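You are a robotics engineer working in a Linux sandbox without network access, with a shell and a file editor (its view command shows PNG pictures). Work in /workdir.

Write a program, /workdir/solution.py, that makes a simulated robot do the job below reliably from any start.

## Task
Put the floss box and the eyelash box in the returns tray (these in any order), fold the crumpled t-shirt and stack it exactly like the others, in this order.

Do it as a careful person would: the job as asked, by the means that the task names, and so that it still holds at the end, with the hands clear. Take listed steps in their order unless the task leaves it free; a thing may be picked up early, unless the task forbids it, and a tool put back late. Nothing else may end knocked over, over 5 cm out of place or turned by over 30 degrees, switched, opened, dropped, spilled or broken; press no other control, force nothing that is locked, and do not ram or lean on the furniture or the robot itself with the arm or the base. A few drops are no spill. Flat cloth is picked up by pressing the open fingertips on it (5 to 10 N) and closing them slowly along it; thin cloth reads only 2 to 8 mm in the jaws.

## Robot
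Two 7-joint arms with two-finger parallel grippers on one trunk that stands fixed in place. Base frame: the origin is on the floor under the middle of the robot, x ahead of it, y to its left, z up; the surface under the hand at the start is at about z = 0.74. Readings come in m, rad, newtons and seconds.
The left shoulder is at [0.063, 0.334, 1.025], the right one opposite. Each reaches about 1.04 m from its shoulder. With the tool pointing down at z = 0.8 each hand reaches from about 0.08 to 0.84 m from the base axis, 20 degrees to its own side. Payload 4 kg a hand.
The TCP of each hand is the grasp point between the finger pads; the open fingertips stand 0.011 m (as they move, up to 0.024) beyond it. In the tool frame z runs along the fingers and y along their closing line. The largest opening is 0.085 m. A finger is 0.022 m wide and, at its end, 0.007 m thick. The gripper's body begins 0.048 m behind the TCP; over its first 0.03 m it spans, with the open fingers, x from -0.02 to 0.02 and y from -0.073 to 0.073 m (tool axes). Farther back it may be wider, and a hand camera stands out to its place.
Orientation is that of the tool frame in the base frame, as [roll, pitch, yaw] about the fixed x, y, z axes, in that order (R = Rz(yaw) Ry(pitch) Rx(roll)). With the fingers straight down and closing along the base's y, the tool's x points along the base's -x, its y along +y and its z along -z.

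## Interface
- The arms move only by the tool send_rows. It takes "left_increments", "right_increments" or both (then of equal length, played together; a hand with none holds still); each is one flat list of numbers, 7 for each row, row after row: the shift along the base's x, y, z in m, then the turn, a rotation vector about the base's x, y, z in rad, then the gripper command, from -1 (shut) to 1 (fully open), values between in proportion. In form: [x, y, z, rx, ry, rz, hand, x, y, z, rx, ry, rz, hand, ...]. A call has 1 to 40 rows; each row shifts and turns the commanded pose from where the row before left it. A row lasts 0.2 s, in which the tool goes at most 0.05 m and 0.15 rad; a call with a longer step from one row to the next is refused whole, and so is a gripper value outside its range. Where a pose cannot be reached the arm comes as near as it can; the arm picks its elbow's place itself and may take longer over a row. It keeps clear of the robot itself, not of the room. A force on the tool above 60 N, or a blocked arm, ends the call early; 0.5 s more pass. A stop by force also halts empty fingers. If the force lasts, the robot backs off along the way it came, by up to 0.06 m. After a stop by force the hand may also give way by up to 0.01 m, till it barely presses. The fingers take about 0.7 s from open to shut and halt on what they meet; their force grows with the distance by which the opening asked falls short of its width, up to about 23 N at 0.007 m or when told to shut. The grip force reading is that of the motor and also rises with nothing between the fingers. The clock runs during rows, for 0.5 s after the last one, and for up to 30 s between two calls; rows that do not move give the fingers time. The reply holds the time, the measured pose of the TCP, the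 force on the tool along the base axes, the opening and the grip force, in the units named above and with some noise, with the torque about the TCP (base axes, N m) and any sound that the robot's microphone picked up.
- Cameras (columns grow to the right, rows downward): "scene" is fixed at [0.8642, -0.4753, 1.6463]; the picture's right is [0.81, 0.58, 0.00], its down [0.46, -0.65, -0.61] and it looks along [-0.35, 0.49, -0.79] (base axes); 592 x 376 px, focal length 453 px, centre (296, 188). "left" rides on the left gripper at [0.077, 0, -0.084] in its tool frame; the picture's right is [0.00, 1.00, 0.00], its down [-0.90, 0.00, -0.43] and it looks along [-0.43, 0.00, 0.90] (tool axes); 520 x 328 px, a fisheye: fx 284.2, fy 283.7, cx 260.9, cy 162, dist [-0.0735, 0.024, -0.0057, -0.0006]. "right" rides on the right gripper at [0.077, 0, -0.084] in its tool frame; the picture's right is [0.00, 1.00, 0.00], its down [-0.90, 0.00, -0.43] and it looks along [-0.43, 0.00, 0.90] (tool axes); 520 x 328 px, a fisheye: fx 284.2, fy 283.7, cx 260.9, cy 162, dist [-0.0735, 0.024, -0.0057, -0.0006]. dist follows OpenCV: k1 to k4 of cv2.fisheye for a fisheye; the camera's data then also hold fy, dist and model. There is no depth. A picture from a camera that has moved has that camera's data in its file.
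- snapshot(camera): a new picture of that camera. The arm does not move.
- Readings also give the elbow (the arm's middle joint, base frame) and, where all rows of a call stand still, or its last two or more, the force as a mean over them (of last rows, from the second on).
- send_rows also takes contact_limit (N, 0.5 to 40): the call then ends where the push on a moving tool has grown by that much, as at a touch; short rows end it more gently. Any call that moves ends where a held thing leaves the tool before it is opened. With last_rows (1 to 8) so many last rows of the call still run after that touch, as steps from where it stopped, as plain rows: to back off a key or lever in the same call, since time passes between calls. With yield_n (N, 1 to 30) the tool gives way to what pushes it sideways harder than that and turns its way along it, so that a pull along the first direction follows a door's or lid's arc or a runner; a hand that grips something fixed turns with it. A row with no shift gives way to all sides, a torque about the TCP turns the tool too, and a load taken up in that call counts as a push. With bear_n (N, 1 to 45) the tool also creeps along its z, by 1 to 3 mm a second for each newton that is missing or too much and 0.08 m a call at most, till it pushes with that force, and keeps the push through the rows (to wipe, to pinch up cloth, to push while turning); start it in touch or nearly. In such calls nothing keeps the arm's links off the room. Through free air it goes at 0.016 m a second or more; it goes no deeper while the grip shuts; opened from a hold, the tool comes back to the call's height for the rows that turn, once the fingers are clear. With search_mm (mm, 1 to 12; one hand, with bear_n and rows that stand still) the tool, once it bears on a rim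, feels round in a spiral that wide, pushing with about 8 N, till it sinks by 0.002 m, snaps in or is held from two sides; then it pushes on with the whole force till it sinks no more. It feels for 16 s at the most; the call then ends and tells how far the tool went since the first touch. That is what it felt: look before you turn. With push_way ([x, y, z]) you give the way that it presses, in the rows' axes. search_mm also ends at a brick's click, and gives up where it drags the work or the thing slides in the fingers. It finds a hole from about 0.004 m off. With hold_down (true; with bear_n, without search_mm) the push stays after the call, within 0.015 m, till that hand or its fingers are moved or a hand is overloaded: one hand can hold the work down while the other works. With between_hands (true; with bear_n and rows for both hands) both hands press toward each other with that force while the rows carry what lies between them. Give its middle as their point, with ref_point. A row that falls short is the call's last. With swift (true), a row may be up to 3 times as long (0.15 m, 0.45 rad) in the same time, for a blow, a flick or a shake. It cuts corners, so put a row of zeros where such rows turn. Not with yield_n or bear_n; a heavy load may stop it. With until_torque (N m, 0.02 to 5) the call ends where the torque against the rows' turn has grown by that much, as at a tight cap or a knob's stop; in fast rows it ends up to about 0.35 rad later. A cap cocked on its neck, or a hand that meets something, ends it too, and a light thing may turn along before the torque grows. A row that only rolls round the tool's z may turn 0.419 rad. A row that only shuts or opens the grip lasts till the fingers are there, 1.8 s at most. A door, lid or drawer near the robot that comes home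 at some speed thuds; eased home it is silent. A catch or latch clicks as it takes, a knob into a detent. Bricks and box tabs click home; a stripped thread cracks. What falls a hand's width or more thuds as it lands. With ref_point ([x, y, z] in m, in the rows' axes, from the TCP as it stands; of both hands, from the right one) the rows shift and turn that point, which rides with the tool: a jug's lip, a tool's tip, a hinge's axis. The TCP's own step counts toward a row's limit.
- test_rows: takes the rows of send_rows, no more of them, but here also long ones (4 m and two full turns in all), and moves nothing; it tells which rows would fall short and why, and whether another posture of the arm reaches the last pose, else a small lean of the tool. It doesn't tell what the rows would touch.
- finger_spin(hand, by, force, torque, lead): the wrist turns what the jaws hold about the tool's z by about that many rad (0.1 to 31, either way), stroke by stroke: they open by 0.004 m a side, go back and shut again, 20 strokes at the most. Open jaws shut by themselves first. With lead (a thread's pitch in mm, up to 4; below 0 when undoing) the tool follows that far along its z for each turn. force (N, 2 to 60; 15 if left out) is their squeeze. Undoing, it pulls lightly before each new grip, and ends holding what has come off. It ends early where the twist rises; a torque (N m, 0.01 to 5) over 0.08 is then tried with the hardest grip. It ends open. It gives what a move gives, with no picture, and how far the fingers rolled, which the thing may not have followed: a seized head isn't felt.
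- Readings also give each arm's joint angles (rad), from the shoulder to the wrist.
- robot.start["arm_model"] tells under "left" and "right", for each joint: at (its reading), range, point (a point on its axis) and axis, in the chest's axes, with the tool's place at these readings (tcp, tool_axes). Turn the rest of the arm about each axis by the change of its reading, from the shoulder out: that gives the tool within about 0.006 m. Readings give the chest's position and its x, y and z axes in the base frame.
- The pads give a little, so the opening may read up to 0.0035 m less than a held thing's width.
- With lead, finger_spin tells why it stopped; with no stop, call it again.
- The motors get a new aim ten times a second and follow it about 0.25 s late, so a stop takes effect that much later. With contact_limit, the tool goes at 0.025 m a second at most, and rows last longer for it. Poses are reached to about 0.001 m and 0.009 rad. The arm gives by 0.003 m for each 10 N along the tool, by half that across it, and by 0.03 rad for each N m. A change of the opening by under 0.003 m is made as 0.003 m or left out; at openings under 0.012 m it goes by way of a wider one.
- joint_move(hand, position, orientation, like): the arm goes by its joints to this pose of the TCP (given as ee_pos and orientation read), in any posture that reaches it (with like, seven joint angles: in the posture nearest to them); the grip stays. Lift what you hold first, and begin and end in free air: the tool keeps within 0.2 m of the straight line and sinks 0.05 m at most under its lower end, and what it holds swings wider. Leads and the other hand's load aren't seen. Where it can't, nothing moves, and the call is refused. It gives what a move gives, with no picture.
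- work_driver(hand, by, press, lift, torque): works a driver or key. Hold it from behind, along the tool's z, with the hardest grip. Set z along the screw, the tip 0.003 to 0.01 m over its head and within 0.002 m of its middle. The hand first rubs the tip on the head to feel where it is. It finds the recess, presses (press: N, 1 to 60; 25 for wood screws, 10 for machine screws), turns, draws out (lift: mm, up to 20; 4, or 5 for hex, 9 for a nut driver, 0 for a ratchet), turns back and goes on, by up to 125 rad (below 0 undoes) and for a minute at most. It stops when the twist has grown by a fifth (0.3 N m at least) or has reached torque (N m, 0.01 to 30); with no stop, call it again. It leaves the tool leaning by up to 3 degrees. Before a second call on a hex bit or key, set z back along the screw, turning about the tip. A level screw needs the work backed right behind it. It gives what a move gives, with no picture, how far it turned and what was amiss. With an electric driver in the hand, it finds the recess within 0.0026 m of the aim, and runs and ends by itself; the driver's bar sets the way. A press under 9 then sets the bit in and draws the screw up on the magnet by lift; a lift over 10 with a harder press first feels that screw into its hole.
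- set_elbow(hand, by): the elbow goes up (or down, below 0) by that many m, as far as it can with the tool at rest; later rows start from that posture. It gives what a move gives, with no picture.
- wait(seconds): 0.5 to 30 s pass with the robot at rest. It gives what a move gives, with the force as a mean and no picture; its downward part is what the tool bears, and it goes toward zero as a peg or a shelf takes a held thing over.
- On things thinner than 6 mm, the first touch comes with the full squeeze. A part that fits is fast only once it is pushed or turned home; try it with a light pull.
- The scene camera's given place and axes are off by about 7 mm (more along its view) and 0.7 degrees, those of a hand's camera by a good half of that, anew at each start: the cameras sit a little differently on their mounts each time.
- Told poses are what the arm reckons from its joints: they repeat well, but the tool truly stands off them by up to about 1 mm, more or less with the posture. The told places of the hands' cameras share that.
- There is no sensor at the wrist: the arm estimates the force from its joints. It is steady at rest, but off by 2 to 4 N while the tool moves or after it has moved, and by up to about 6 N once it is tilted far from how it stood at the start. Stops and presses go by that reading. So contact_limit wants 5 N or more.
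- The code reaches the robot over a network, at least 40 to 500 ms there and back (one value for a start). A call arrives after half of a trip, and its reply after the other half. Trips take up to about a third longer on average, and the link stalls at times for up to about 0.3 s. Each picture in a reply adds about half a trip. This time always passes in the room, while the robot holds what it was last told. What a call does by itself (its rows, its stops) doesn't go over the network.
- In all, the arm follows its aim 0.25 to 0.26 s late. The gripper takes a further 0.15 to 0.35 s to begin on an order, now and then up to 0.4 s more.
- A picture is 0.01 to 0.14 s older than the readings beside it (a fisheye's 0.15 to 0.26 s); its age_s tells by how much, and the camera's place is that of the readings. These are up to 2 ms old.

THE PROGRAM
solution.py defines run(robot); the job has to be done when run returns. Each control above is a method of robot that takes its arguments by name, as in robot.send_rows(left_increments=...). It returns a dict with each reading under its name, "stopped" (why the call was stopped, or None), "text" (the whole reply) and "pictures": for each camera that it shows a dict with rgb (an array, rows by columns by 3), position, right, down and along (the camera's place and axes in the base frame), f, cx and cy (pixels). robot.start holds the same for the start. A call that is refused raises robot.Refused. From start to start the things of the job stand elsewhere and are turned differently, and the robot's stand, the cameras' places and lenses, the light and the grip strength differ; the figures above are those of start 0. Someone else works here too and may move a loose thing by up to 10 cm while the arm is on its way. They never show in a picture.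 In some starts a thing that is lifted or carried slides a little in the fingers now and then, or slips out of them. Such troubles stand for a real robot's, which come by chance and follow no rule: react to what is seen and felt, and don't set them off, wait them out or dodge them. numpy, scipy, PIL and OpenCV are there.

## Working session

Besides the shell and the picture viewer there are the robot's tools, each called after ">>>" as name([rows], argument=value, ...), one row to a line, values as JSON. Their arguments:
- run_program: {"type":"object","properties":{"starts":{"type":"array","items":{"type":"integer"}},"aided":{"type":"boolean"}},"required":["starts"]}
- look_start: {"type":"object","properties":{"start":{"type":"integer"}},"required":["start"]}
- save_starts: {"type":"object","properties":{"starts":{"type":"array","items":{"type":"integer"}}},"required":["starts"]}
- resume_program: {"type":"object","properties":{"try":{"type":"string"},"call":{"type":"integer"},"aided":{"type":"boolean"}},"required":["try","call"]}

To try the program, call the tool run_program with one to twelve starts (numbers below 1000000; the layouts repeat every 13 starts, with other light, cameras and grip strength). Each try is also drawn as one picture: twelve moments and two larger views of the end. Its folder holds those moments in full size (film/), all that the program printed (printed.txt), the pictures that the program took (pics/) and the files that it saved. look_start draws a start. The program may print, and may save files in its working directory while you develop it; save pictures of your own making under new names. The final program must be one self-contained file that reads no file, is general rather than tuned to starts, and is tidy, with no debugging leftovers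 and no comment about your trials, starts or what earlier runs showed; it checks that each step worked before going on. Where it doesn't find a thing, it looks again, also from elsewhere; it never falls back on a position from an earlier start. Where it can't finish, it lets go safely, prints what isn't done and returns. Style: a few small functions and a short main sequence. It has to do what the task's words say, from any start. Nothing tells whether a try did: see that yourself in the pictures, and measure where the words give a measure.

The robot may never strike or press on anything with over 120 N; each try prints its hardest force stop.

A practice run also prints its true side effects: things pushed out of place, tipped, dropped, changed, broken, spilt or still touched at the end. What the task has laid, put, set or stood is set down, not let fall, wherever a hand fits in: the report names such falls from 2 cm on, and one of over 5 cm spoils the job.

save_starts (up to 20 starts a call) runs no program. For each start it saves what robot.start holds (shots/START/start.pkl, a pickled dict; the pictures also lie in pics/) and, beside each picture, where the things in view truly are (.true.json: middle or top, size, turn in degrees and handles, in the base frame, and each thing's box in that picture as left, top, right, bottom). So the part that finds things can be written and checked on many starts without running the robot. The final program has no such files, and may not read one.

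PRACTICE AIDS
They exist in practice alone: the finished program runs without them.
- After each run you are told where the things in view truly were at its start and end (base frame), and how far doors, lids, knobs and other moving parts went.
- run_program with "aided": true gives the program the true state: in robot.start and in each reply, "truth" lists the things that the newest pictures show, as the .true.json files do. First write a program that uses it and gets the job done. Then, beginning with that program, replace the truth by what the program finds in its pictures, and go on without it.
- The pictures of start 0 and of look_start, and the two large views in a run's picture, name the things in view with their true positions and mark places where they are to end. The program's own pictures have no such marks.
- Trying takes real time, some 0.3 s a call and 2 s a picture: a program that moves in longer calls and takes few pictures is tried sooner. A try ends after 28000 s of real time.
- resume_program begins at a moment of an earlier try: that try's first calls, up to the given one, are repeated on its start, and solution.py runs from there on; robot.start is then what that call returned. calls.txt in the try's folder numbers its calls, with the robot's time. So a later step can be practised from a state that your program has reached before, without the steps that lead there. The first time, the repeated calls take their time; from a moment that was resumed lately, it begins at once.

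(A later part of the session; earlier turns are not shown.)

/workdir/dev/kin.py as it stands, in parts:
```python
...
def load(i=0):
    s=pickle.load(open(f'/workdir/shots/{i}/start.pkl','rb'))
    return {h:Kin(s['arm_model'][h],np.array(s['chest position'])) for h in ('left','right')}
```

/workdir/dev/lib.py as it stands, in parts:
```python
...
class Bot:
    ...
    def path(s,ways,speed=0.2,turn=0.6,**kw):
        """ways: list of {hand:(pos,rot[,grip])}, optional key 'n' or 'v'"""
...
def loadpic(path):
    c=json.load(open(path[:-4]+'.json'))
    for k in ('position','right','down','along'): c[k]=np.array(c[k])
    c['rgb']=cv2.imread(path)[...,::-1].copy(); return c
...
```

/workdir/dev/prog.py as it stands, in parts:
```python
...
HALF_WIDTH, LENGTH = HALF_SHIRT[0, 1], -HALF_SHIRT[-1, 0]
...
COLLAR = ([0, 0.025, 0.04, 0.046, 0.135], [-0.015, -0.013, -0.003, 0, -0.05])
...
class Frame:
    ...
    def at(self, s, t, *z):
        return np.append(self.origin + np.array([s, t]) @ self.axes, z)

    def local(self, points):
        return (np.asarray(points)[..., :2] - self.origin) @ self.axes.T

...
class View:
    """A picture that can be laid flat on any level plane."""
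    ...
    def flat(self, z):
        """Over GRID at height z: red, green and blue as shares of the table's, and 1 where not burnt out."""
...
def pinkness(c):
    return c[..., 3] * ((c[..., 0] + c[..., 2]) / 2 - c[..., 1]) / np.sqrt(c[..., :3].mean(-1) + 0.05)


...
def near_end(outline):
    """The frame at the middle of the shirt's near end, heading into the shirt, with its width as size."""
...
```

```bash
cd /workdir; for s in 31 41; do echo == $s; grep -E "collar|fold|strip|top[0-9]|hem" runs/036_start$s/log.txt | cut -c1-330 | head -24; done; cat dev/tv.py dev/over.py dev/summ.py
```

```text
== 31
[54 96s] top00 own [[0.791, 0.131, 0.763], [0.626, 0.004, 0.771], [0.708, -0.222, 0.741], [0.533, 0.058, 0.753]] neck [0.732, 0.03, 0.742] open 0.42 TOP 0.788
[54 96s] hem [ 0.622 -0.065] 17.0 0.224 [[-0.042, 0.164], [0.02, -0.173]] 0.27 0.0597
[67 128s] top01 own [[0.588, 0.16, 0.742], [0.57, -0.166, 0.747], [0.755, -0.229, 0.75], [0.818, 0.208, 0.743]] neck [0.777, -0.031, 0.747] open 0.66 TOP 0.78
[67 128s] hem [ 0.58  -0.002] -3.2 0.327 [[0.003, 0.165], [-0.001, -0.162]] 0.291 0.0982
[67 128s] collar [ 0.0043  0.2898 -0.08  ] [0.257 0.264 0.264 0.267 0.271 0.272 0.274 0.275 0.276 0.278 0.279 0.283
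[80 153s] top02 own [[0.501, 0.189, 0.742], [0.505, -0.113, 0.748], [0.804, -0.145, 0.741], [0.793, 0.199, 0.744]] neck [0.926, 0.035, 0.742] open 0.92 TOP 0.773
[80 153s] hem [0.502 0.034] 2.1 0.314 [[-0.002, 0.154], [0.0, -0.151]] 0.432 0.1376
[80 153s] collar [ 0.0022  0.4337 -0.012 ] [0.41  0.414 0.417 0.421 0.43  0.432 0.426 0.423 0.421 0.419 0.42  0.42
[80 153s] collar [ 0.0022  0.4337 -0.012 ] [0.41  0.414 0.417 0.421 0.43  0.432 0.426 0.423 0.421 0.419 0.42  0.42
[94 182s] top03 own [[0.51, 0.184, 0.742], [0.508, -0.01, 0.742], [0.825, 0.08, 0.741], [0.8, 0.19, 0.743]] neck [0.93, 0.014, 0.742] open 0.66 TOP 0.774
[94 182s] fold -1 [0.507 0.067] -1.3 0.238
[94 182s] collar [0.005  0.4088 0.064 ] [0.418 0.418 0.419 0.421 0.427 0.429 0.419 0.414 0.41  0.406 0.402 0.397
[116 223s] top04 own [[0.544, 0.054, 0.747], [0.499, 0.033, 0.742], [0.823, 0.086, 0.741], [0.808, 0.197, 0.746]] neck [0.921, 0.023, 0.742] open 0.56 TOP 0.775
[116 223s] fold 1 [0.497 0.053] -1.3 0.165
[116 223s] strip [0.711 0.09 ] -1.0 [0.436 0.251] [array([0.033, 0.05 , 0.065, 0.083, 0.122, 0.109]), array([0.123, 0.124, 0.123, 0.121, 0.118, 0.119])]
[128 249s] top05 own [[0.689, 0.068, 0.759], [0.731, 0.038, 0.742], [0.735, 0.056, 0.741], [0.678, 0.182, 0.744]] neck [0.79, 0.012, 0.742] open 0.34 TOP 0.785
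[135 255s] top06 own [[0.689, 0.068, 0.759], [0.731, 0.038, 0.742], [0.735, 0.056, 0.741], [0.678, 0.182, 0.744]] neck [0.79, 0.012, 0.742] open 0.34 TOP 0.785
[135 255s] hem [0.555 0.066] 5.1 0.204 [[0.011, 0.095], [0.012, -0.102]] 0.237 0.049
[148 285s] top07 own [[0.607, 0.008, 0.742], [0.698, -0.171, 0.742], [0.72, -0.137, 0.742], [0.836, 0.131, 0.746]] neck [0.762, 0.014, 0.742] open 0.45 TOP 0.803
[148 285s] hem [ 0.651 -0.112] 20.3 0.256 [[0.003, 0.126], [0.012, -0.12]] 0.297 0.0645
[161 312s] top08 own [[0.811, 0.12, 0.771], [0.796, -0.134, 0.746], [0.541, -0.148, 0.754], [0.565, 0.156, 0.756]] neck [0.486, -0.02, 0.74] open 0.71 TOP 0.773
[161 312s] hem [ 0.487 -0.013] -3.6 0.341 [[0.07, 0.184], [0.063, -0.18]] 0.367 0.1065
[161 312s] collar [ 0.0046  0.3749 -0.014 ] [0.357 0.359 0.362 0.363 0.365 0.366 0.366 0.365 0.366 0.366 0.365 0.364
[174 337s] top09 own [[0.857, 0.182, 0.742], [0.87, -0.111, 0.746], [0.511, -0.086, 0.756], [0.494, 0.179, 0.755]] neck [0.527, 0.008, 0.742] open 0.72 TOP 0.784
== 41
[68 123s] top00 own [[0.812, 0.17, 0.763], [0.619, 0.092, 0.771], [0.637, -0.148, 0.741], [0.544, 0.169, 0.753]] neck [0.728, 0.088, 0.742] open 0.42 TOP 0.791
[68 123s] hem [0.601 0.01 ] 7.4 0.259 [[-0.033, 0.173], [0.007, -0.159]] 0.287 0.0598
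[81 154s] top01 own [[0.609, 0.205, 0.742], [0.577, -0.121, 0.75], [0.803, -0.194, 0.816], [0.81, 0.246, 0.748]] neck [0.791, 0.011, 0.746] open 0.61 TOP 0.831
[81 154s] hem [0.595 0.044] -5.7 0.326 [[0.003, 0.161], [0.001, -0.161]] 0.275 0.0876
[81 154s] collar [ 0.0045  0.2737 -0.048 ] [0.275 0.266 0.267 0.266 0.265 0.266 0.265 0.264 0.263 0.264 0.263 0.262
[94 178s] top02 own [[0.501, 0.242, 0.742], [0.502, -0.069, 0.752], [0.805, -0.089, 0.741], [0.795, 0.264, 0.746]] neck [0.925, 0.077, 0.742] open 0.92 TOP 0.777
[94 178s] hem [0.508 0.087] -0.4 0.318 [[-0.007, 0.155], [-0.009, -0.15]] 0.431 0.1379
[94 178s] collar [0.0025 0.4328 0.    ] [0.409 0.413 0.417 0.421 0.431 0.431 0.425 0.423 0.42  0.418 0.418 0.418
[94 178s] collar [0.0025 0.4328 0.    ] [0.409 0.413 0.417 0.421 0.431 0.431 0.425 0.423 0.42  0.418 0.418 0.418
[108 204s] top03 own [[0.504, 0.231, 0.742], [0.504, 0.04, 0.741], [0.834, 0.133, 0.741], [0.8, 0.263, 0.747]] neck [0.922, 0.062, 0.742] open 0.67 TOP 0.773
[108 204s] fold -1 [0.51  0.116] -2.4 0.238
[108 204s] collar [0.0063 0.4069 0.078 ] [0.415 0.415 0.419 0.422 0.426 0.425 0.419 0.415 0.41  0.406 0.401 0.397
[130 248s] top04 own [[0.531, 0.115, 0.742], [0.502, 0.071, 0.742], [0.832, 0.135, 0.742], [0.84, 0.23, 0.744]] neck [0.918, 0.068, 0.742] open 0.56 TOP 0.778
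[130 248s] fold 1 [0.498 0.109] -1.9 0.166
[130 248s] strip [0.712 0.137] -0.6 [0.439 0.252] [array([0.041, 0.06 , 0.077, 0.088, 0.11 , 0.105]), array([0.123, 0.112, 0.111, 0.112, 0.112, 0.125])]
[142 275s] top05 own [[0.716, 0.158, 0.744], [0.734, 0.101, 0.742], [0.771, 0.078, 0.752], [0.725, 0.227, 0.743]] neck [0.804, 0.076, 0.742] open 0.34 TOP 0.796
[149 281s] top06 own [[0.716, 0.158, 0.744], [0.734, 0.101, 0.742], [0.771, 0.078, 0.752], [0.725, 0.227, 0.743]] neck [0.804, 0.076, 0.742] open 0.34 TOP 0.796
[149 281s] hem [0.564 0.109] 6.4 0.218 [[0.011, 0.111], [0.033, -0.081]] 0.242 0.0492
[162 313s] top07 own [[0.798, 0.129, 0.744], [0.585, 0.095, 0.75], [0.843, -0.121, 0.741], [0.799, 0.203, 0.744]] neck [0.854, -0.038, 0.742] open 0.47 TOP 0.796
[162 313s] hem [0.651 0.161] -33.2 0.219 [[0.024, 0.104], [-0.014, -0.101]] 0.356 0.0702
[175 343s] top08 own [[0.786, 0.205, 0.749], [0.649, 0.112, 0.745], [0.782, -0.166, 0.752], [0.783, 0.192, 0.745]] neck [0.813, -0.043, 0.742] open 0.42 TOP 0.795
[175 343s] hem [0.689 0.002] 25.6 0.282 [[-0.036, 0.103], [-0.004, -0.169]] 0.25 0.0593
[189 371s] top09 own [[0.636, 0.141, 0.745], [0.83, 0.169, 0.747], [0.725, -0.12, 0.745], [0.559, -0.07, 0.752]] neck [0.782, -0.151, 0.742] open 0.51 TOP 0.811
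[189 371s] hem [0.603 0.063] -9.4 0.224 [[-0.022, 0.066], [-0.022, -0.165]] 0.273 0.0749
import sys,glob,cv2,numpy as np
# usage: tv.py RUN sel(comma list of indices, negative ok, or all) scale groupsPerLine [starts]
runs=sorted(glob.glob(f'/workdir/runs/{sys.argv[1]}_*'),key=lambda r:int(r.split('start')[-1])); sc=float(sys.argv[3]); per=int(sys.argv[4])
if len(sys.argv)>5: runs=[r for r in runs if r.split('start')[-1] in sys.argv[5].split(',')]
F=[sorted(glob.glob(r+'/top*.png')) for r in runs]
sel=list(range(max(map(len,F)))) if sys.argv[2]=='all' else [int(x) for x in sys.argv[2].split(',')]
ims=[]
for r,fs in zip(runs,F):
    for k in sel:
        if not -len(fs)<=k<len(fs): ims.append(np.zeros((int(300*sc),int(300*sc),3),np.uint8)); continue
        f=fs[k]; o=np.load(f[:-3]+'npy'); im=cv2.imread(f); c=int(699-((o[:,1].min()+o[:,1].max())/2+0.7)/0.002); c=min(max(c,150),550)
        im=cv2.resize(im[40:340,c-150:c+150],(int(300*sc),int(300*sc)),interpolation=cv2.INTER_AREA if sc<1 else cv2.INTER_CUBIC)
        cv2.putText(im,r.split('start')[-1]+' '+f[-6:-4],(2,12),0,0.45,(255,0,0),1); ims.append(im)
cols=len(sel)*per
while len(ims)%cols: ims.append(ims[0]*0)
cv2.imwrite('/workdir/tmp/z.png',np.vstack([np.hstack(ims[i:i+cols]) for i in range(0,len(ims),cols)]))
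import cv2,numpy as np,sys,glob,os
run=sys.argv[1]; S=sys.argv[2].split(','); sel=sys.argv[3] if len(sys.argv)>3 else '0,1,2,3,4,5'
os.system(f'python3 /workdir/dev/tv.py {run} {sel} 0.55 1 {sys.argv[2]}')
a=cv2.imread('/workdir/tmp/z.png'); R=[]
for s in sorted(map(int,S)):
    f=f'/workdir/runs/{run}_start{s}/side.png'
    R.append(cv2.resize(cv2.imread(f),(660,165),interpolation=cv2.INTER_AREA) if os.path.exists(f) else np.zeros((165,660,3),np.uint8))
cv2.imwrite('/workdir/tmp/z.png',np.hstack([a,np.vstack(R)]))
import sys,glob,re,ast,numpy as np
sys.path.insert(0,'/workdir/dev'); import prog
PILE={0:(0.824,-0.273,-21),1:(0.821,-0.352,-17),2:(0.849,-0.242,10),3:(0.872,-0.253,-17),4:(0.856,-0.404,11),5:(0.808,-0.348,3),6:(0.801,-0.289,-8),7:(0.821,-0.31,2),8:(0.865,-0.284,-22),9:(0.845,-0.267,34),10:(0.76,-0.456,5),11:(0.807,-0.368,-5),12:(0.829,-0.346,-32)}
for r in sys.argv[1:]:
  for d in sorted(glob.glob(f'/workdir/runs/{r}_*'),key=lambda r:int(r.split('start')[-1])):
    log=open(d+'/log.txt').read(); k=int(d.split('start')[-1])
    tops=re.findall(r'TOP ([\d.]+)',log); st=re.findall(r'\] strip .*? (\[[\d. ]+\]) \[',log); pk=re.findall(r'\] packet \S+ +\S+ *\]? \S+ (.*)',log)
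    out=f'{k:4d} L{k%13:<2d} TOP '+' '.join(f'{(float(t)-(0.802 if float(t)>0.815 else 0.74))*1000:.0f}' for t in tops[-4:])+' strip '+(st[-1] if st else '')
    m=re.findall(r'\] packet .*? (\[[\d. ]+\]) ([\d.]+) \[(.*)\]',log)
    if m: w=m[-1][2].split(); out+=f' packet {m[-1][0]} w {w[0]}..{w[-1]}'
    t=re.search(r'end real \d+ (\{.*\})',log)
    if t and 'stacked' in log:
        t=ast.literal_eval(t.group(1)); p=[float(x) for x in re.findall(r'-?\d+\.?\d*',re.findall(r'\] pile (.*)',log)[-1])]
        p=PILE.get(k%13,p[:3]); f=prog.Frame(p[:2],p[2]); mm=lambda a:(1000*f.local(a)).round().astype(int).tolist()
        out+=f"\n      corners {mm(t['corners'])} neck {mm(t['neck'])} hem {mm(t['own_corners'][:2])} seen "+re.findall(r'\] stacked (.*)',log)[-1]
    print(out)
```

```bash
cd /workdir; grep -n "def loadpic" -A14 dev/lib.py; cat > dev/t_exp.py <<'E'
import sys,glob,numpy as np,cv2
sys.path.insert(0,'/workdir/dev'); import prog
from lib import loadpic
seen=set()
for d in sorted(glob.glob('runs/0[23]*_start*'),reverse=True):
    k=int(d.split('start')[-1])
    if k in seen: continue
    out=f'{k:4d}'
    ok=True
    for h in ('left','right'):
        fs=sorted(glob.glob(f'{d}/pics/*_{h}.png'))[1:4]
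        if len(fs)<3: ok=False; break
        T=[];C=[]
        for f in fs:
            p=loadpic(f); v=prog.View(p); c=v.flat(0.745)[prog.GRID[...,0]>0.52]; c=c[np.isfinite(c[:,0])]
            raw=cv2.GaussianBlur(p['rgb'].astype(np.float32),(0,0),0.6)
            tab=np.nanmedian(raw/v.colours[...,:3],(0,1))
            pk=prog.pinkness(c)>0.17
            T.append(tab); C.append([(c[:,3]<0.5).mean(), np.mean((c[pk,0]*tab[0])>250) if pk.any() else -1])
        out+=f' | {h} tab {np.max(T,0).round().astype(int)} burnt {np.max(C,0).round(2)}'
    if ok: seen.add(k); print(out)
E
python3 dev/t_exp.py
```

```text
78:def loadpic(path):
79-    c=json.load(open(path[:-4]+'.json'))
80-    for k in ('position','right','down','along'): c[k]=np.array(c[k])
81-    c['rgb']=cv2.imread(path)[...,::-1].copy(); return c
82-def gridview(c,z=TABLE,x=(0.4,1.1),y=(-0.6,0.6),res=0.001):
83-    im=topview(c,z,x,y,res).copy()
84-    for a in np.arange(np.ceil(x[0]*10)/10,x[1],0.1):
85-        r=int(round((x[1]-a)/res)); cv2.putText(im,f'{a:.1f}',(2,r+4),0,0.4,(0,0,255),1)
86-        for b in np.arange(np.ceil(y[0]*10)/10,y[1],0.1):
87-            cc=int(round((y[1]-b)/res)); cv2.drawMarker(im,(cc,r),(0,0,255),cv2.MARKER_CROSS,7,1)
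88-            cv2.putText(im,f'{b:.1f}',(cc-10,12),0,0.4,(0,0,255),1)
89-    return im
90-def reach_of(w):
91-    """how far the fingertips stand beyond the TCP at opening w"""
92-    return 0.0245-0.057*(1-np.sqrt(1-((w/2-0.0055)/0.057)**2))
  60 | left tab [187 206 172] burnt [0.   0.05] | right tab [175 199 165] burnt [0. 0.]
  43 | left tab [178 218 190] burnt [0.01 0.17] | right tab [173 199 167] burnt [0.   0.11]
  41 | left tab [184 210 179] burnt [0.   0.43] | right tab [173 214 195] burnt [0.01 0.17]
  38 | left tab [213 242 215] burnt [0.38 0.65] | right tab [174 213 199] burnt [0.02 0.31]
  37 | left tab [195 232 202] burnt [0.05 0.61] | right tab [172 207 180] burnt [0.01 0.18]
  36 | left tab [207 246 217] burnt [0.45 0.71] | right tab [212 244 211] burnt [0.23 0.69]
  33 | left tab [179 199 167] burnt [0.01 0.03] | right tab [182 204 172] burnt [0.   0.35]
  31 | left tab [182 210 182] burnt [0.   0.32] | right tab [162 192 167] burnt [0. 0.]
  27 | left tab [216 246 211] burnt [0.58 0.62] | right tab [216 238 201] burnt [0.1  0.73]
 269 | left tab [180 206 179] burnt [0.   0.28] | right tab [193 223 190] burnt [0.03 0.51]
 260 | left tab [212 238 199] burnt [0.34 0.65] | right tab [222 247 210] burnt [0.42 0.77]
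  14 | left tab [211 242 212] burnt [0.21 0.57] | right tab [190 216 187] burnt [0.01 0.39]
  51 | left tab [180 211 182] burnt [0. 0.] | right tab [214 245 205] burnt [0.3  0.73]
  50 | left tab [171 203 176] burnt [0.01 0.01] | right tab [175 190 155] burnt [0.   0.14]
  49 | left tab [212 237 202] burnt [0.05 0.53] | right tab [202 232 205] burnt [0.04 0.59]
  47 | left tab [173 203 173] burnt [0.01 0.09] | right tab [179 213 187] burnt [0.   0.37]
   4 | left tab [253 254 253] burnt [0.93 0.  ] | right tab [199 229 197] burnt [0.06 0.61]
  32 | left tab [189 212 176] burnt [0.   0.42] | right tab [182 210 174] burnt [0.04 0.32]
   3 | left tab [184 213 189] burnt [0.01 0.15] | right tab [176 203 180] burnt [0.   0.13]
  29 | left tab [192 234 209] burnt [0.08 0.53] | right tab [173 201 174] burnt [0. 0.]
  20 | left tab [223 248 215] burnt [0.49 0.69] | right tab [210 236 203] burnt [0.19 0.69]
   2 | left tab [204 238 204] burnt [0.06 0.55] | right tab [186 214 176] burnt [0.02 0.38]
  18 | left tab [199 227 192] burnt [0.02 0.53] | right tab [160 193 165] burnt [0.   0.01]
   9 | left tab [175 206 183] burnt [0. 0.] | right tab [173 198 171] burnt [0.   0.38]
   6 | left tab [194 226 202] burnt [0.   0.55] | right tab [192 222 198] burnt [0.03 0.59]
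  25 | left tab [189 225 204] burnt [0.08 0.52] | right tab [196 232 208] burnt [0.05 0.54]
  21 | left tab [190 223 205] burnt [0.07 0.43] | right tab [185 224 211] burnt [0.07 0.34]
  13 | left tab [201 220 181] burnt [0.01 0.61] | right tab [198 221 179] burnt [0.01 0.57]
  10 | left tab [201 231 195] burnt [0.03 0.56] | right tab [169 187 153] burnt [0. 0.]
   8 | left tab [214 227 187] burnt [0.15 0.7 ] | right tab [194 215 182] burnt [0.02 0.43]
   7 | left tab [173 201 176] burnt [0.01 0.23] | right tab [188 217 187] burnt [0.   0.44]
   5 | left tab [207 241 214] burnt [0.39 0.61] | right tab [188 220 195] burnt [0.03 0.29]
  12 | left tab [184 214 196] burnt [0.01 0.3 ] | right tab [229 252 216] burnt [0.59 0.76]
  11 | left tab [183 216 195] burnt [0.01 0.06] | right tab [169 196 174] burnt [0.   0.11]
   1 | left tab [181 213 179] burnt [0.01 0.01] | right tab [198 232 193] burnt [0.07 0.49]
   0 | left tab [212 240 205] burnt [0.26 0.66] | right tab [226 248 209] burnt [0.45 0.73]
  87 | left tab [180 213 191] burnt [0.   0.13] | right tab [171 207 190] burnt [0.01 0.07]
  74 | left tab [189 212 179] burnt [0.   0.38] | right tab [162 183 153] burnt [0. 0.]
  61 | left tab [197 227 193] burnt [0.05 0.6 ] | right tab [201 240 209] burnt [0.14 0.64]
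  48 | left tab [166 194 170] burnt [0. 0.] | right tab [194 220 175] burnt [0.03 0.53]
  35 | left tab [223 249 214] burnt [0.68 0.62] | right tab [212 244 218] burnt [0.39 0.49]
  22 | left tab [184 213 186] burnt [0.   0.18] | right tab [204 236 206] burnt [0.06 0.6 ]
 165 | left tab [171 204 182] burnt [0.   0.11] | right tab [186 215 187] burnt [0.02 0.51]
 152 | left tab [173 194 164] burnt [0.  0.1] | right tab [157 172 140] burnt [0. 0.]
 139 | left tab [201 232 196] burnt [0.11 0.54] | right tab [160 191 163] burnt [0. 0.]
 126 | left tab [175 202 169] burnt [0.   0.12] | right tab [161 184 155] burnt [0.   0.01]
 113 | left tab [178 211 179] burnt [0. 0.] | right tab [187 218 185] burnt [0.02 0.41]
 100 | left tab [187 216 190] burnt [0.   0.13] | right tab [183 213 193] burnt [0.02 0.4 ]
```

```bash
cd /workdir; grep -E "collar|fold|strip|top[0-9]|hem" runs/036_start27/log.txt | cut -c1-200 | sed -n 9,30p; ls runs/036_start27/pics/*_left.png | tail -14; python3 - <<'E'
import cv2,numpy as np,glob
fs=sorted(glob.glob('/workdir/runs/036_start27/pics/*_left.png'))
fs=[f for f in fs if int(f.split('/')[-1][:3])>=116][:6]
ims=[np.hstack([cv2.imread(f),cv2.imread(f.replace(f[-12:-9],'%03d'%(int(f[-12:-9])+1)).replace('left','right'))]) for f in fs[:5]]
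cv2.imwrite('/workdir/tmp/z.png',np.vstack(ims)); print(fs)
E
```

```text
[120 200s] hem [0.502 0.01 ] 0.8 0.322 [[-0.006, 0.156], [-0.006, -0.152]] 0.437 0.1406
[120 200s] collar [ 0.0023  0.438  -0.006 ] [0.413 0.417 0.421 0.425 0.433 0.435 0.43  0.426 0.424 0.424 0.422 0.424
[120 200s] collar [ 0.0023  0.438  -0.006 ] [0.413 0.417 0.421 0.425 0.433 0.435 0.43  0.426 0.424 0.424 0.422 0.424
[134 228s] top04 own [[0.498, 0.15, 0.742], [0.508, -0.071, 0.742], [0.815, 0.05, 0.741], [0.806, 0.173, 0.741]] neck [0.925, -0.005, 0.742] open 0.69 TOP 0.768
[134 228s] fold -1 [0.516 0.051] -0.5 0.187
[134 228s] collar [ 0.0125  0.4184 -0.048 ] [0.015 0.137 0.291 0.415 0.419 0.416 0.412 0.406 0.406 0.404 0.404 0.406
[148 249s] top05 own [[0.497, 0.016, 0.742], [0.509, -0.054, 0.741], [0.817, -0.04, 0.752], [0.824, -0.032, 0.755]] neck [0.924, 0.006, 0.742] open 0.47 TOP 0.77
[148 249s] fold 1 [ 0.499 -0.009] 2.0 0.174
[148 249s] collar [ 0.0032  0.4386 -0.006 ] [0.    0.    0.39  0.425 0.431 0.435 0.433 0.428 0.426 0.425 0.423 0.425
[162 270s] top06 own [[0.495, 0.017, 0.742], [0.507, -0.036, 0.742], [0.818, -0.029, 0.752], [0.824, -0.03, 0.754]] neck [0.925, 0.017, 0.742] open 0.46 TOP 0.769
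[162 270s] fold 1 [ 0.505 -0.009] 4.0 0.163
[162 270s] collar [ 0.008   0.4299 -0.01  ] [0.    0.    0.    0.409 0.42  0.424 0.425 0.42  0.416 0.415 0.416 0.417
[176 289s] top07 own [[0.496, 0.017, 0.743], [0.509, -0.028, 0.741], [0.82, -0.023, 0.752], [0.826, -0.026, 0.751]] neck [0.925, 0.033, 0.742] open 0.47 TOP 0.769
[176 289s] fold 1 [ 0.5   -0.001] 6.1 0.173
[183 294s] top08 own [[0.496, 0.017, 0.743], [0.509, -0.028, 0.741], [0.82, -0.023, 0.752], [0.826, -0.026, 0.751]] neck [0.925, 0.033, 0.742] open 0.47 TOP 0.769
[183 294s] hem [ 0.5   -0.001] 6.2 0.171 [[0.001, 0.086], [0.001, -0.079]] 0.441 0.0683
[196 319s] top09 own [[0.8, 0.044, 0.784], [0.815, -0.074, 0.76], [0.524, -0.08, 0.753], [0.524, 0.04, 0.76]] neck [0.476, 0.029, 0.72] open 0.6 TOP 0.789
[196 319s] hem [0.485 0.034] 3.0 0.207 [[0.011, 0.119], [0.014, -0.181]] 0.374 0.0515
[209 340s] top10 own [[0.575, 0.028, 0.742], [0.546, -0.118, 0.753], [0.837, -0.107, 0.783], [0.815, 0.048, 0.76]] neck [0.776, 0.016, 0.746] open 0.55 TOP 0.797
[209 340s] hem [ 0.562 -0.007] -3.0 0.235 [[-0.01, 0.115], [-0.011, -0.111]] 0.313 0.0504
[222 369s] top11 own [[0.632, 0.012, 0.742], [0.826, -0.184, 0.753], [0.677, 0.043, 0.741], [0.815, 0.151, 0.775]] neck [0.811, 0.1, 0.77] open 0.37 TOP 0.782
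[222 369s] hem [0.722 0.106] -15.5 0.241 [[0.001, 0.131], [-0.014, -0.137]] 0.201 0.0457
runs/036_start27/pics/204_left.png
runs/036_start27/pics/211_left.png
runs/036_start27/pics/225_left.png
runs/036_start27/pics/238_left.png
runs/036_start27/pics/252_left.png
runs/036_start27/pics/265_left.png
runs/036_start27/pics/278_left.png
runs/036_start27/pics/291_left.png
runs/036_start27/pics/304_left.png
runs/036_start27/pics/321_left.png
runs/036_start27/pics/338_left.png
runs/036_start27/pics/357_left.png
runs/036_start27/pics/371_left.png
runs/036_start27/pics/383_left.png
['/workdir/runs/036_start27/pics/116_left.png', '/workdir/runs/036_start27/pics/129_left.png', '/workdir/runs/036_start27/pics/143_left.png', '/workdir/runs/036_start27/pics/160_left.png', '/workdir/runs/036_start27/pics/174_left.png', '/workdir/runs/036_start27/pics/189_left.png']
```

View /workdir/tmp/z.png

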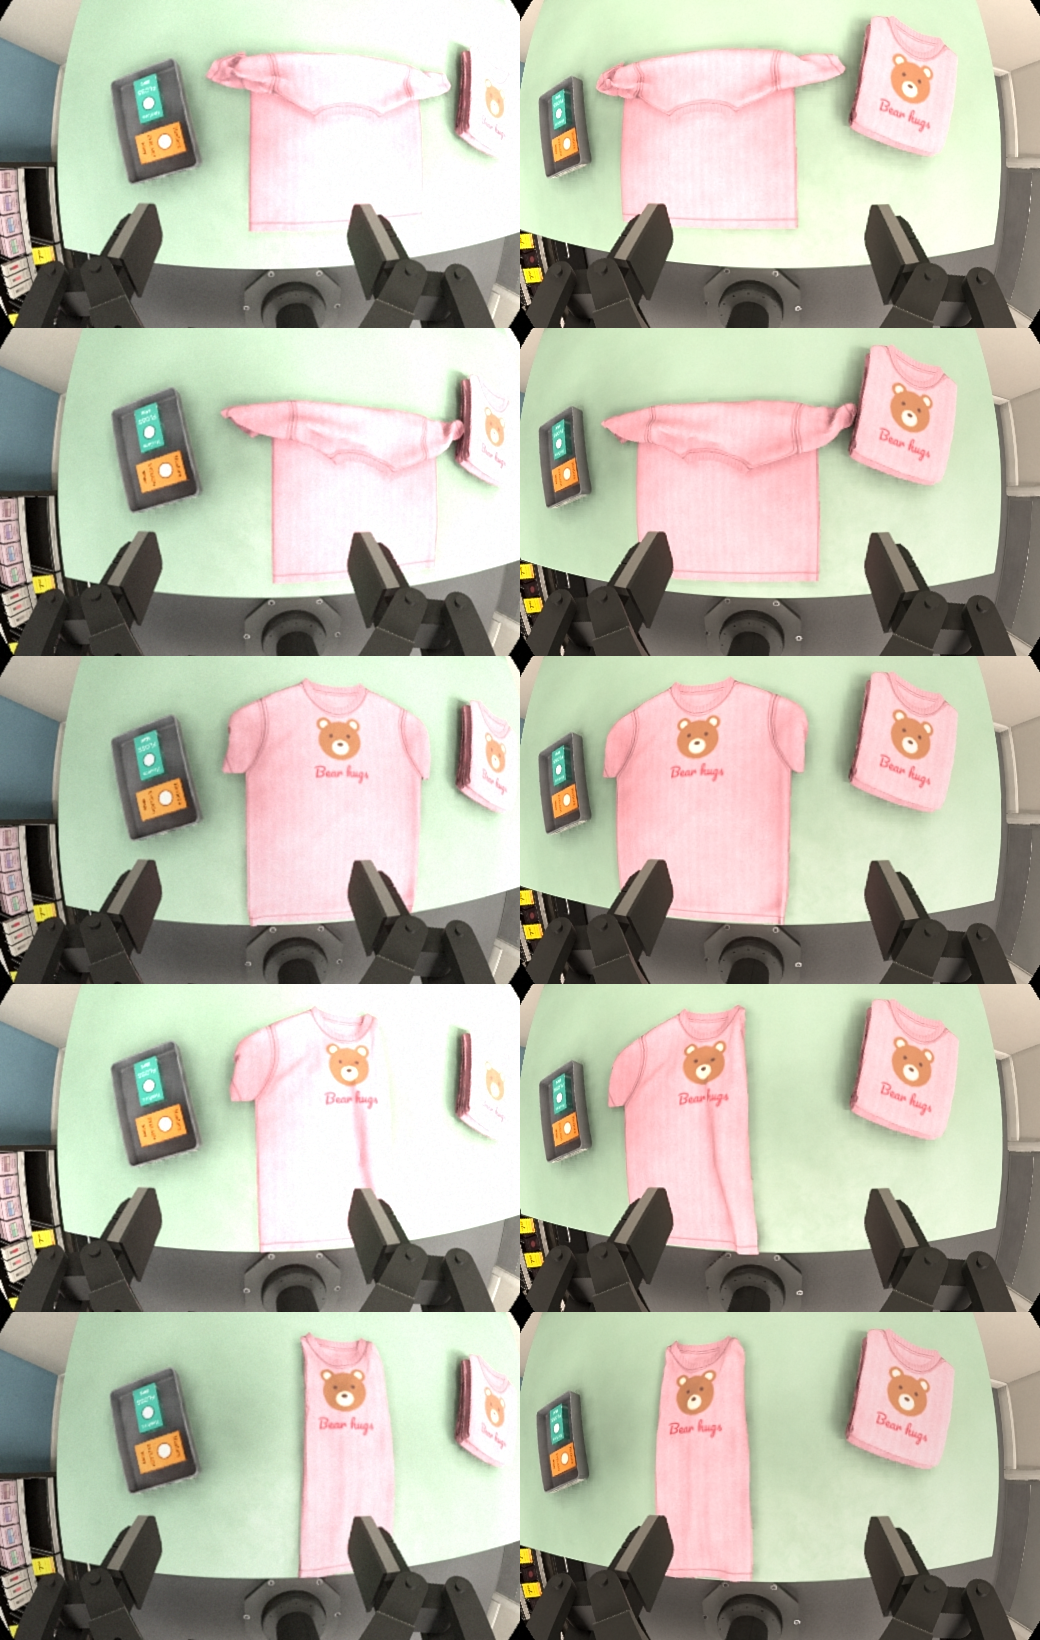

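```bash
cd /workdir; cat > dev/t_exp2.py <<'E'
import sys,glob,numpy as np,cv2,json
seen=set()
for d in sorted(glob.glob('runs/0[0-3]*_start*'),reverse=True):
    k=int(d.split('start')[-1])
    if k in seen: continue
    for h in ('left','right'):
        fs=sorted(glob.glob(f'{d}/pics/*_{h}.png'))
        if len(fs)<6: continue
        seen.add(k)
        w=[(cv2.imread(f)[20:230,100:420].min(2)>245).mean() for f in fs]
        if max(w)>0.02: print(d[5:],h,' '.join(f'{100*x:.0f}' for x in w))
print(len(seen))
E
python3 dev/t_exp2.py; cat runs/036_start27/pics/160_left.json; cat runs/036_start27/pics/174_left.json
```

```text
036_start38 left 0 2 1 0 0 0 9 1 0 7 0 1 7 0 0 0 0 0 0 0
036_start37 left 0 2 0 0 0 0 0 0 0 0 0 2 0 0 0 0 0 0 0 0
036_start36 left 0 2 0 0 1 1 2 1 2 1 0 1 0 0 4 0 0 0 0 1
036_start27 left 0 20 1 26 6 14 22 5 34 16 0 11 2 18 31 16 1 1 30 15 0 33 0 29 13 20 32 34 30 25 29 12 2 8 30 22 20 33
036_start260 left 0 1 0 0 0 0 0 1 7 1 1 0 0 0 0 0 0 0 0 0 0 0
036_start260 right 0 10 0 0 0 0 0 0 1 0 0 0 0 0 0 0 0 0 0 0 0
035_start20 left 0 2 0 0 0 0 22 1 1 1 0 1 0 0 0 0 0 0 0 0
035_start20 right 8 1 0 1 0 0 0 1 0 2 0 0 0 0 0 1 0 0 0 0
033_start8 left 0 1 0 0 1 0 1 2 4 0 0 0 0 0 0
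033_start12 right 4 17 0 0 2 0 1 0 0 0 0 1 0 0 1 1 0 1 2 22
033_start0 right 18 7 1 0 3 0 0 0 0 1 0 0 0 0 0 7 1 26
020_start87 right 0 2 0 0 0 0 0 0 0
020_start61 right 0 2 0 0 0 0 0 0 0
020_start35 left 2 19 0 2 0 2 0 10
020_start35 right 4 10 0 0 0 0 0 0 0
012_start169 left 2 0 7 0 2 2 4 2 0
012_start169 right 3 0 0 0 0 0 3
57
{"position": [0.6895, 0.1516, 1.2106], "right": [-0.0029, -1.0, 0.004], "down": [-1.0, 0.003, 0.0102], "along": [-0.0102, -0.004, -1.0], "f": 284.2, "cx": 260.9, "cy": 162.0, "fy": 283.7, "dist": [-0.0735, 0.024, -0.0057, -0.0006], "model": "fisheye", "age_s": 0.218}{"position": [0.6898, 0.1506, 1.2108], "right": [-0.0058, -1.0, 0.0041], "down": [-0.9999, 0.0059, 0.0156], "along": [-0.0156, -0.004, -0.9999], "f": 284.2, "cx": 260.9, "cy": 162.0, "fy": 283.7, "dist": [-0.0735, 0.024, -0.0057, -0.0006], "model": "fisheye", "age_s": 0.239}
```

```bash
cd /workdir; cat > dev/t_col.py <<'E'
import sys,glob,re,ast,numpy as np
sys.path.insert(0,'/workdir/dev'); import prog
from prog import *
def collar(outline,hem,lo,hi,deg,centre,rng):
    s,t=hem.local(outline).T
    across=np.arange(lo,hi+1e-4,0.004); shape=np.interp(abs(across),*COLLAR)
    def misfit(m):
        top=np.array([np.max(s[abs(t-m-b)<0.003],initial=0) for b in across])-shape
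        line=np.polyfit(across,top,deg)
        return np.std(top-np.polyval(line,across)),line[-1],m
    b=min(map(misfit,centre+np.arange(-rng,rng,0.002))); return b,hem.at(*b[1:])
V=[(-.076,.076,1,.08),(-.076,.076,1,.04),(-.02,.076,1,.04),(-.02,.076,0,.04),(0,.1,1,.04),(0,.1,0,.04),(-.02,.1,1,.04)]
E=[];E0=[]
for d in sorted(glob.glob('runs/03[2-6]_start*')):
    L=open(d+'/log.txt').read().split('\n')
    for i,l in enumerate(L):
        if '] fold -1' in l:
            tops=[x for x in L[:i] if re.search(r'\] top\d\d own',x)]
            R=[]
            for j,tl in enumerate(tops[-2:]):
                n=re.search(r'top(\d\d)',tl).group(1); neck=np.array(ast.literal_eval(re.search(r'neck (\[.*?\])',tl).group(1))[:2])
                o=np.load(f'{d}/top{n}.npy'); hem=near_end(o)
                c=hem.size/2-HALF_WIDTH
                r=[collar(o,hem,lo,hi,dg,c,rg) for lo,hi,dg,rg in V]
                R.append([[round(1000*x) for x in (p-neck)] for b,p in r]); tt=hem.local(neck)[1]-c
            E0.append(R[0]);E.append(R[1])
            print(d[5:].ljust(14),f'{1000*tt:4.0f}',' '.join(f'{a[1]:4d}' for a in R[0]),'|',' '.join(f'{a[1]:4d}' for a in R[1]),'| x',' '.join(f'{a[0]:3d}' for a in R[1])); break
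for e in (E0,E): e=np.array(e); print('med y',np.median(e[...,1],0),'sd',e[...,1].std(0).round(1),'x',np.median(e[...,0],0),e[...,0].std(0).round(1))
E
python3 dev/t_col.py
```

```text
035_start14     -19    4    4   47   47   48   47   47 |  -11  -11   20   51   51   50   51 | x  81  81  86  86  83  88  86
035_start18       5    4    4    8    8    8    8    8 |    3    3    7    7    7    7    7 | x  11  11  11  10  11  10  11
035_start2        0    1    1    7    7    7    7    7 |    7    7    7    7    7    7    7 | x  13  13  13  12  13  12  13
035_start20       5    0    0    8    8    4    8    8 |    3    3    3    3    3    3    5 | x   9   9  10   8   8   8   9
035_start29      -2    1    1    5    3    7    5    7 |    0    0    4    4    4    4    4 | x  11  11  10   9   9  10   9
035_start3        5   -2   -2    2    2    4    5    4 |   -2   -2    4    2    4    2    4 | x  11  11  12  11  11  11  11
035_start32      16    1    1    3    1    5    1    5 |    1    1    5    5    5    6    5 | x   8   8   9   8   9   7   9
035_start4        1    2    2    6    6    8    6    8 |   10   10    6    6    6    6    6 | x   8   8   9   7   8   7   8
035_start47       9   -1   -1    7    3    7    7    7 |    1    1    3    3    3    1    3 | x  11  11  11  10  11   9  11
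035_start49       6    2    2    6    6    6    6    6 |    4    4    4    2    6    6    6 | x  13  13  13  12  13  12  13
035_start50      -7    5    5    9    9   11   11    7 |   15   15    9    9    9    9    9 | x  16  16  17  16  16  16  17
035_start51     -11    5    5   11    9   11   11   11 |   13   13   11    9    9    9   11 | x  14  14  15  15  14  15  15
036_start14      -3    4    4    8    8    8    8    8 |   20   20   16   12   12   12   16 | x  14  14  16  13  13  12  15
036_start260     12    2    2    8    8    8    8    8 |   13   13    9    5    5    5    9 | x  12  12  13  12  12  12  13
036_start269     -4   -2   -2    2    4    2    6    2 |    0    0    4    4    6    4    2 | x  11  11  12  11  13  12  11
036_start27      14    0    0    4    4    4    4    4 |    6    6    4    6  -18  -18  -18 | x  11  11  10  11   2  14   9
036_start31      -2    3    3    7    7    9    9    9 |   22   22   10    6    6    6   10 | x   7   7  11   8   8   7  11
036_start33      15    1    1    3    3    5    5    5 |    3    3    5    1    5    3    5 | x   9   9  10   9  10   8  10
036_start36      -8   -3   -3    1    1    1    1    1 |   15   15    3    3    3    5    3 | x  12  12  12  13  11  13  12
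036_start37       2    5    5    9    7    7    9    7 |   10   10   10    6    8    6    8 | x  11  11  14  11  12  10  13
036_start38       5    0    0    7    7    7    7    7 |   10   10    6    5    6    5    7 | x  13  13  13  12  13  12  13
036_start41       4    6    6   10   10   10   10   10 |   23   23    9    9    7   11    9 | x  16  16  15  15  14  16  15
036_start43      14    1    1    5    5    5    5    5 |    7    7    3    3    3    3    3 | x  11  11  13  11  12  10  13
036_start60       8    8    8   12   12   12   14   12 |   14   14   10   10   10   10   10 | x  12  12  14  13  13  13  14
med y [1.5 1.5 7.  7.  7.  7.  7. ] sd [2.7 2.7 8.6 8.7 8.7 8.5 8.4] x [13. 13. 13. 13. 13. 13. 13.] [14.  14.  15.2 14.9 14.4 15.2 15. ]
med y [7.  7.  6.  5.5 6.  6.  6.5] sd [ 8.   8.   4.2  9.5 10.6 10.6 10.8] x [11.  11.  12.5 11.  12.  12.  12.5] [14.1 14.1 14.9 15.1 14.6 15.6 15. ]
```

```bash
cd /workdir; sed -i 's/^V=.*/COLLAR=([0, 0.028, 0.044, 0.051, 0.135], [-0.015, -0.013, -0.003, 0, -0.047])\nV=[(-.076,.076,1,.04),(-.076,.02,0,.04),(-.076,.02,1,.04),(-.02,.076,0,.04),(-.02,.076,1,.04),(-.02,.084,0,.04),(-.03,.08,0,.04)]/' dev/t_col.py; python3 dev/t_col.py
```

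```text
035_start14     -19    8    4    3   44   47   43   38 |    5    1    0   51   20   51   19 | x  82  83  85  86  87  86  84
035_start18       5    4    4    2    4    4    4    2 |    3    3    3    3    3    1    1 | x  11  12  12  10  12  10  10
035_start2        0    3    3    3    3    3    3    1 |    7   13   13    3    3    3    3 | x  13  14  14  13  14  12  13
035_start20       5    0   -2   -2    0    4    0    2 |    5    5    5   -1   -1   -1   -1 | x   9  10  10   8  10   8   9
035_start29      -2    1    1    1   -1    1   -1    1 |    2    2    2    0    0    0    0 | x  10  11  10   9  10   9  10
035_start3        5   -1    0    0   -2   -2   -2   -2 |   -2   -2   -2   -2   -2   -2   -2 | x  11  12  12  10  12  10  11
035_start32      16   -1   -1   -1   -3   -1   -3   -3 |    2    5    1    0    1    0   -1 | x   8   9   9   7   9   7   8
035_start4        1    4    4    4    2    2    2    0 |   10   10   10    2    2   -2    2 | x   7   9   9   7   9   7   7
035_start47       9   -1   -1   -1   -1    1   -1    1 |   -1    1    1   -1   -1   -1   -3 | x  10  12  11  10  11  10  10
035_start49       6    2    0    0    2    2    2    0 |    4    8    8    2    0    2    0 | x  13  14  14  12  13  12  12
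035_start50      -7    5    5    5    3    5    3    5 |   15   15   15    5    7    5    5 | x  16  17  17  16  18  16  17
035_start51     -11    5    5    3    5    5    5    5 |   13   15   15    5    7    5    5 | x  14  15  15  15  16  15  15
036_start14      -3    4    0    0    4    4    4    2 |   20   20   24   12   12    8   10 | x  14  17  16  13  17  13  14
036_start260     12    2    4    2    4    4    4    6 |   13   13   13    1    5    1    3 | x  12  13  13  12  14  12  12
036_start269     -4   -2   -2   -2   -2   -2    0   -2 |    0    0    0   -2   -2   -2   -2 | x  10  10  11  11  12  12  11
036_start27      14   -2   -2   -2    0    0   -2    0 |    6    8    8    2    0   -2    2 | x  11  11  10  11  10  11  11
036_start31      -2    3    3    1    1    3    1    3 |   22   22   22    2    6    0    2 | x   7  10  11   8  12   8   9
036_start33      15   -1    1   -1   -1   -1   -1   -1 |    3    3    3   -3    1   -3   -1 | x   9  10  10   8  10   8   9
036_start36      -8   -3   -3   -3   -3   -3   -3   -1 |   15   15   15    1    1    1    5 | x  11  12  14  13  13  12  13
036_start37       2    3    5    3    3    3    3    5 |   10   10   10    2    6    2    0 | x  10  12  13  11  14  11  11
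036_start38       5    0    4    1    3    3    3    1 |   11   10   10    1    2    1    1 | x  12  14  13  11  13  11  12
036_start41       4    6    4    4    6    6    6    6 |   23   23   23    3    3    5    5 | x  16  18  16  15  15  15  15
036_start43      14    1    1    1    1    1    1   -1 |    7    7    7   -1   -1   -1   -3 | x  11  12  13  11  13  11  11
036_start60       8    6    6    4    8    8    8    8 |   16   16   16    4    6    4    4 | x  12  13  14  13  14  13  13
med y [2. 2. 1. 2. 3. 2. 1.] sd [2.9 2.7 2.2 8.9 9.3 8.7 7.8] x [12.5 12.5 13.  13.  13.  13.  13. ] [14.1 14.3 14.7 14.9 15.3 14.9 14.9]
med y [7.  9.  9.  2.  2.  1.  1.5] sd [ 7.   7.   7.5 10.3  4.9 10.3  4.6] x [11. 12. 13. 11. 13. 11. 11.] [14.3 14.3 14.7 15.2 15.  15.2 14.7]
```

```bash
cd /workdir; for s in 33 37 60; do tail -1 runs/036_start$s/log.txt; done; python3 dev/summ.py 036; cat shots/0/pics/000_scene.true.json 2>/dev/null | head -c 3000
```

```text
[161 309s] end real 1644 {'name': 'pink t-shirt', 'centre': [0.804, -0.31, 0.817], 'corners': [[0.905, -0.221, 0.812], [0.703, -0.235, 0.815], [0.717, -0.397, 0.816], [0.915, -0.399, 0.82]], 'top_z': 0.842, 'own_corners': [[0.883, -0.266, 0.805], [0.887, -0.344, 0.804], [0.827, -0.328, 0.831], [0.852, -0.353, 0.824]], 'lies_open': 0.25, 'neck': [0.914, -0.323, 0.804]}
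[161 287s] end real 1581 {'name': 'pink t-shirt', 'centre': [0.784, -0.371, 0.815], 'corners': [[0.695, -0.284, 0.808], [0.682, -0.44, 0.809], [0.88, -0.484, 0.808], [0.894, -0.275, 0.806]], 'top_z': 0.838, 'own_corners': [[0.849, -0.353, 0.812], [0.839, -0.384, 0.807], [0.837, -0.356, 0.824], [0.853, -0.389, 0.819]], 'lies_open': 0.28, 'neck': [0.896, -0.394, 0.804]}
[161 343s] end real 1790 {'name': 'pink t-shirt', 'centre': [0.855, -0.279, 0.815], 'corners': [[0.794, -0.166, 0.811], [0.738, -0.33, 0.821], [0.924, -0.406, 0.819], [0.985, -0.228, 0.819]], 'top_z': 0.839, 'own_corners': [[0.952, -0.28, 0.81], [0.923, -0.292, 0.819], [0.917, -0.282, 0.821], [0.913, -0.325, 0.814]], 'lies_open': 0.28, 'neck': [0.954, -0.341, 0.804]}
  14 L1  TOP 26 30 42 36 strip [0.444 0.18 ] packet [0.225 0.206] w 0.172..0.196
      corners [[-101, 79], [-112, -83], [98, -101], [94, 84]] neck [95, -25] hem [[72, 26], [54, -20]] seen [-0.115 -0.104] [0.112 0.091]
  27 L1  TOP 27 30 36 46 strip [0.453 0.207] packet [0.198 0.237] w 0.172..0.218
  31 L5  TOP 36 29 41 37 strip [0.462 0.19 ] packet [0.235 0.202] w 0.178..0.192
      corners [[85, 97], [-111, 80], [-94, -91], [113, -59]] neck [87, -35] hem [[38, 17], [111, -49]] seen [-0.117 -0.091] [0.118 0.101]
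  33 L7  TOP 26 27 45 40 strip [0.446 0.18 ] packet [0.22  0.198] w 0.17..0.192
      corners [[87, 86], [-115, 79], [-107, -83], [91, -92]] neck [92, -16] hem [[63, 42], [65, -36]] seen [-0.113 -0.092] [0.105 0.089]
  36 L10 TOP 29 36 43 41 strip [0.437 0.18 ] packet [0.231 0.188] w 0.17..0.17
      corners [[89, 102], [-119, 79], [-109, -84], [105, -68]] neck [97, 14] hem [[58, 26], [41, -17]] seen [-0.122 -0.087] [0.115 0.1  ]
  37 L11 TOP 32 26 43 36 strip [0.441 0.176] packet [0.225 0.21 ] w 0.178..0.206
      corners [[-119, 74], [-118, -83], [83, -109], [79, 100]] neck [91, -18] hem [[41, 19], [33, -13]] seen [-0.118 -0.111] [0.105 0.099]
  38 L12 TOP 29 26 37 35 strip [0.444 0.188] packet [0.218 0.217] w 0.18..0.202
      corners [[-119, 78], [-109, -87], [81, -104], [78, 98]] neck [90, -11] hem [[54, 36], [54, -7]] seen [-0.116 -0.105] [0.103 0.097]
  41 L2  TOP 37 30 42 38 strip [0.482 0.175] packet [0.218 0.204] w 0.168..0.182
      corners [[104, 108], [-111, 77], [-88, -89], [139, -14]] neck [106, -47] hem [[106, -35], [11, 23]] seen [-0.118 -0.089] [0.137 0.109]
  43 L4  TOP 30 27 47 38 strip [0.448 0.18 ] packet [0.219 0.194] w 0.172..0.188
      corners [[72, 67], [-115, 77], [-118, -79], [73, -101]] neck [92, -17] hem [[52, 13], [56, -12]] seen [-0.122 -0.106] [0.098 0.093]
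  60 L8  TOP 26 26 41 37 strip [0.444 0.183] packet [0.236 0.198] w 0.174..0.194
      corners [[-110, 83], [-101, -90], [100, -91], [90, 97]] neck [104, -20] hem [[79, 36], [57, 14]] seen [-0.115 -0.097] [0.116 0.098]
 260 L0  TOP 31 26 44 37 strip [0.449 0.187] packet [0.227 0.2  ] w 0.186..0.196
      corners [[-98, 78], [-120, -88], [82, -109], [87, 83]] neck [92, -10] hem [[43, 13], [40, -27]] seen [-0.12  -0.108] [0.108 0.086]
 269 L9  TOP 28 23 43 35 strip [0.448 0.175] packet [0.237 0.204] w 0.168..0.202
      corners [[94, 102], [-110, 77], [-105, -85], [105, -93]] neck [108, 25] hem [[64, 20], [50, 6]] seen [-0.116 -0.096] [0.123 0.1  ]
{"time_s": 0.0, "things": [{"name": "floss box", "centre": [0.592, 0.32, 0.752], "size": [0.045, 0.024, 0.08], "yaw": 15.0, "tilt": 90, "foot_top_z": [0.74, 0.764], "box": [372, 131, 397, 162]}, {"name": "returns", "top": [0.767, 0.358, 0.744], "size": [0.124, 0.184], "yaw": -89.0}, {"name": "eyelash box", "centre": [0.583, -0.277, 0.75], "size": [0.05, 0.02, 0.085], "yaw": -165.0, "tilt": 90, "foot_top_z": [0.74, 0.76], "box": [216, 300, 257, 350]}, {"name": "pink t-shirt", "centre": [0.746, 0.118, 0.752], "corners": [[0.676, 0.244, 0.747], [0.633, -0.038, 0.766], [0.676, -0.122, 0.742], [0.943, 0.194, 0.751]], "top_z": 0.788, "own_corners": [[0.893, 0.18, 0.762], [0.693, 0.121, 0.771], [0.688, -0.119, 0.741], [0.626, 0.206, 0.753]], "lies_open": 0.42, "neck": [0.801, 0.107, 0.742], "box": [318, 176, 496, 295]}, {"name": "returns tray", "centre": [0.767, 0.358, 0.76], "size": [0.13, 0.19, 0.04], "yaw": -89.0, "tilt": 0, "foot_top_z": [0.74, 0.78], "box": [408, 131, 500, 202]}, {"name": "folded pink t-shirt", "centre": [0.824, -0.273, 0.792], "size": [0.189, 0.229, 0.021], "yaw": -111.0, "tilt": 0, "foot_top_z": [0.782, 0.802],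 "box": [270, 320, 390, 376]}, {"name": "folded pink t-shirt", "centre": [0.821, -0.273, 0.771], "size": [0.189, 0.229, 0.021], "yaw": -110.0, "tilt": 0, "foot_top_z": [0.758, 0.783]}, {"name": "folded pink t-shirt", "centre": [0.825, -0.278, 0.75], "size": [0.189, 0.229, 0.021], "yaw": -112.0, "tilt": 0, "foot_top_z": [0.738, 0.762]}]}
```

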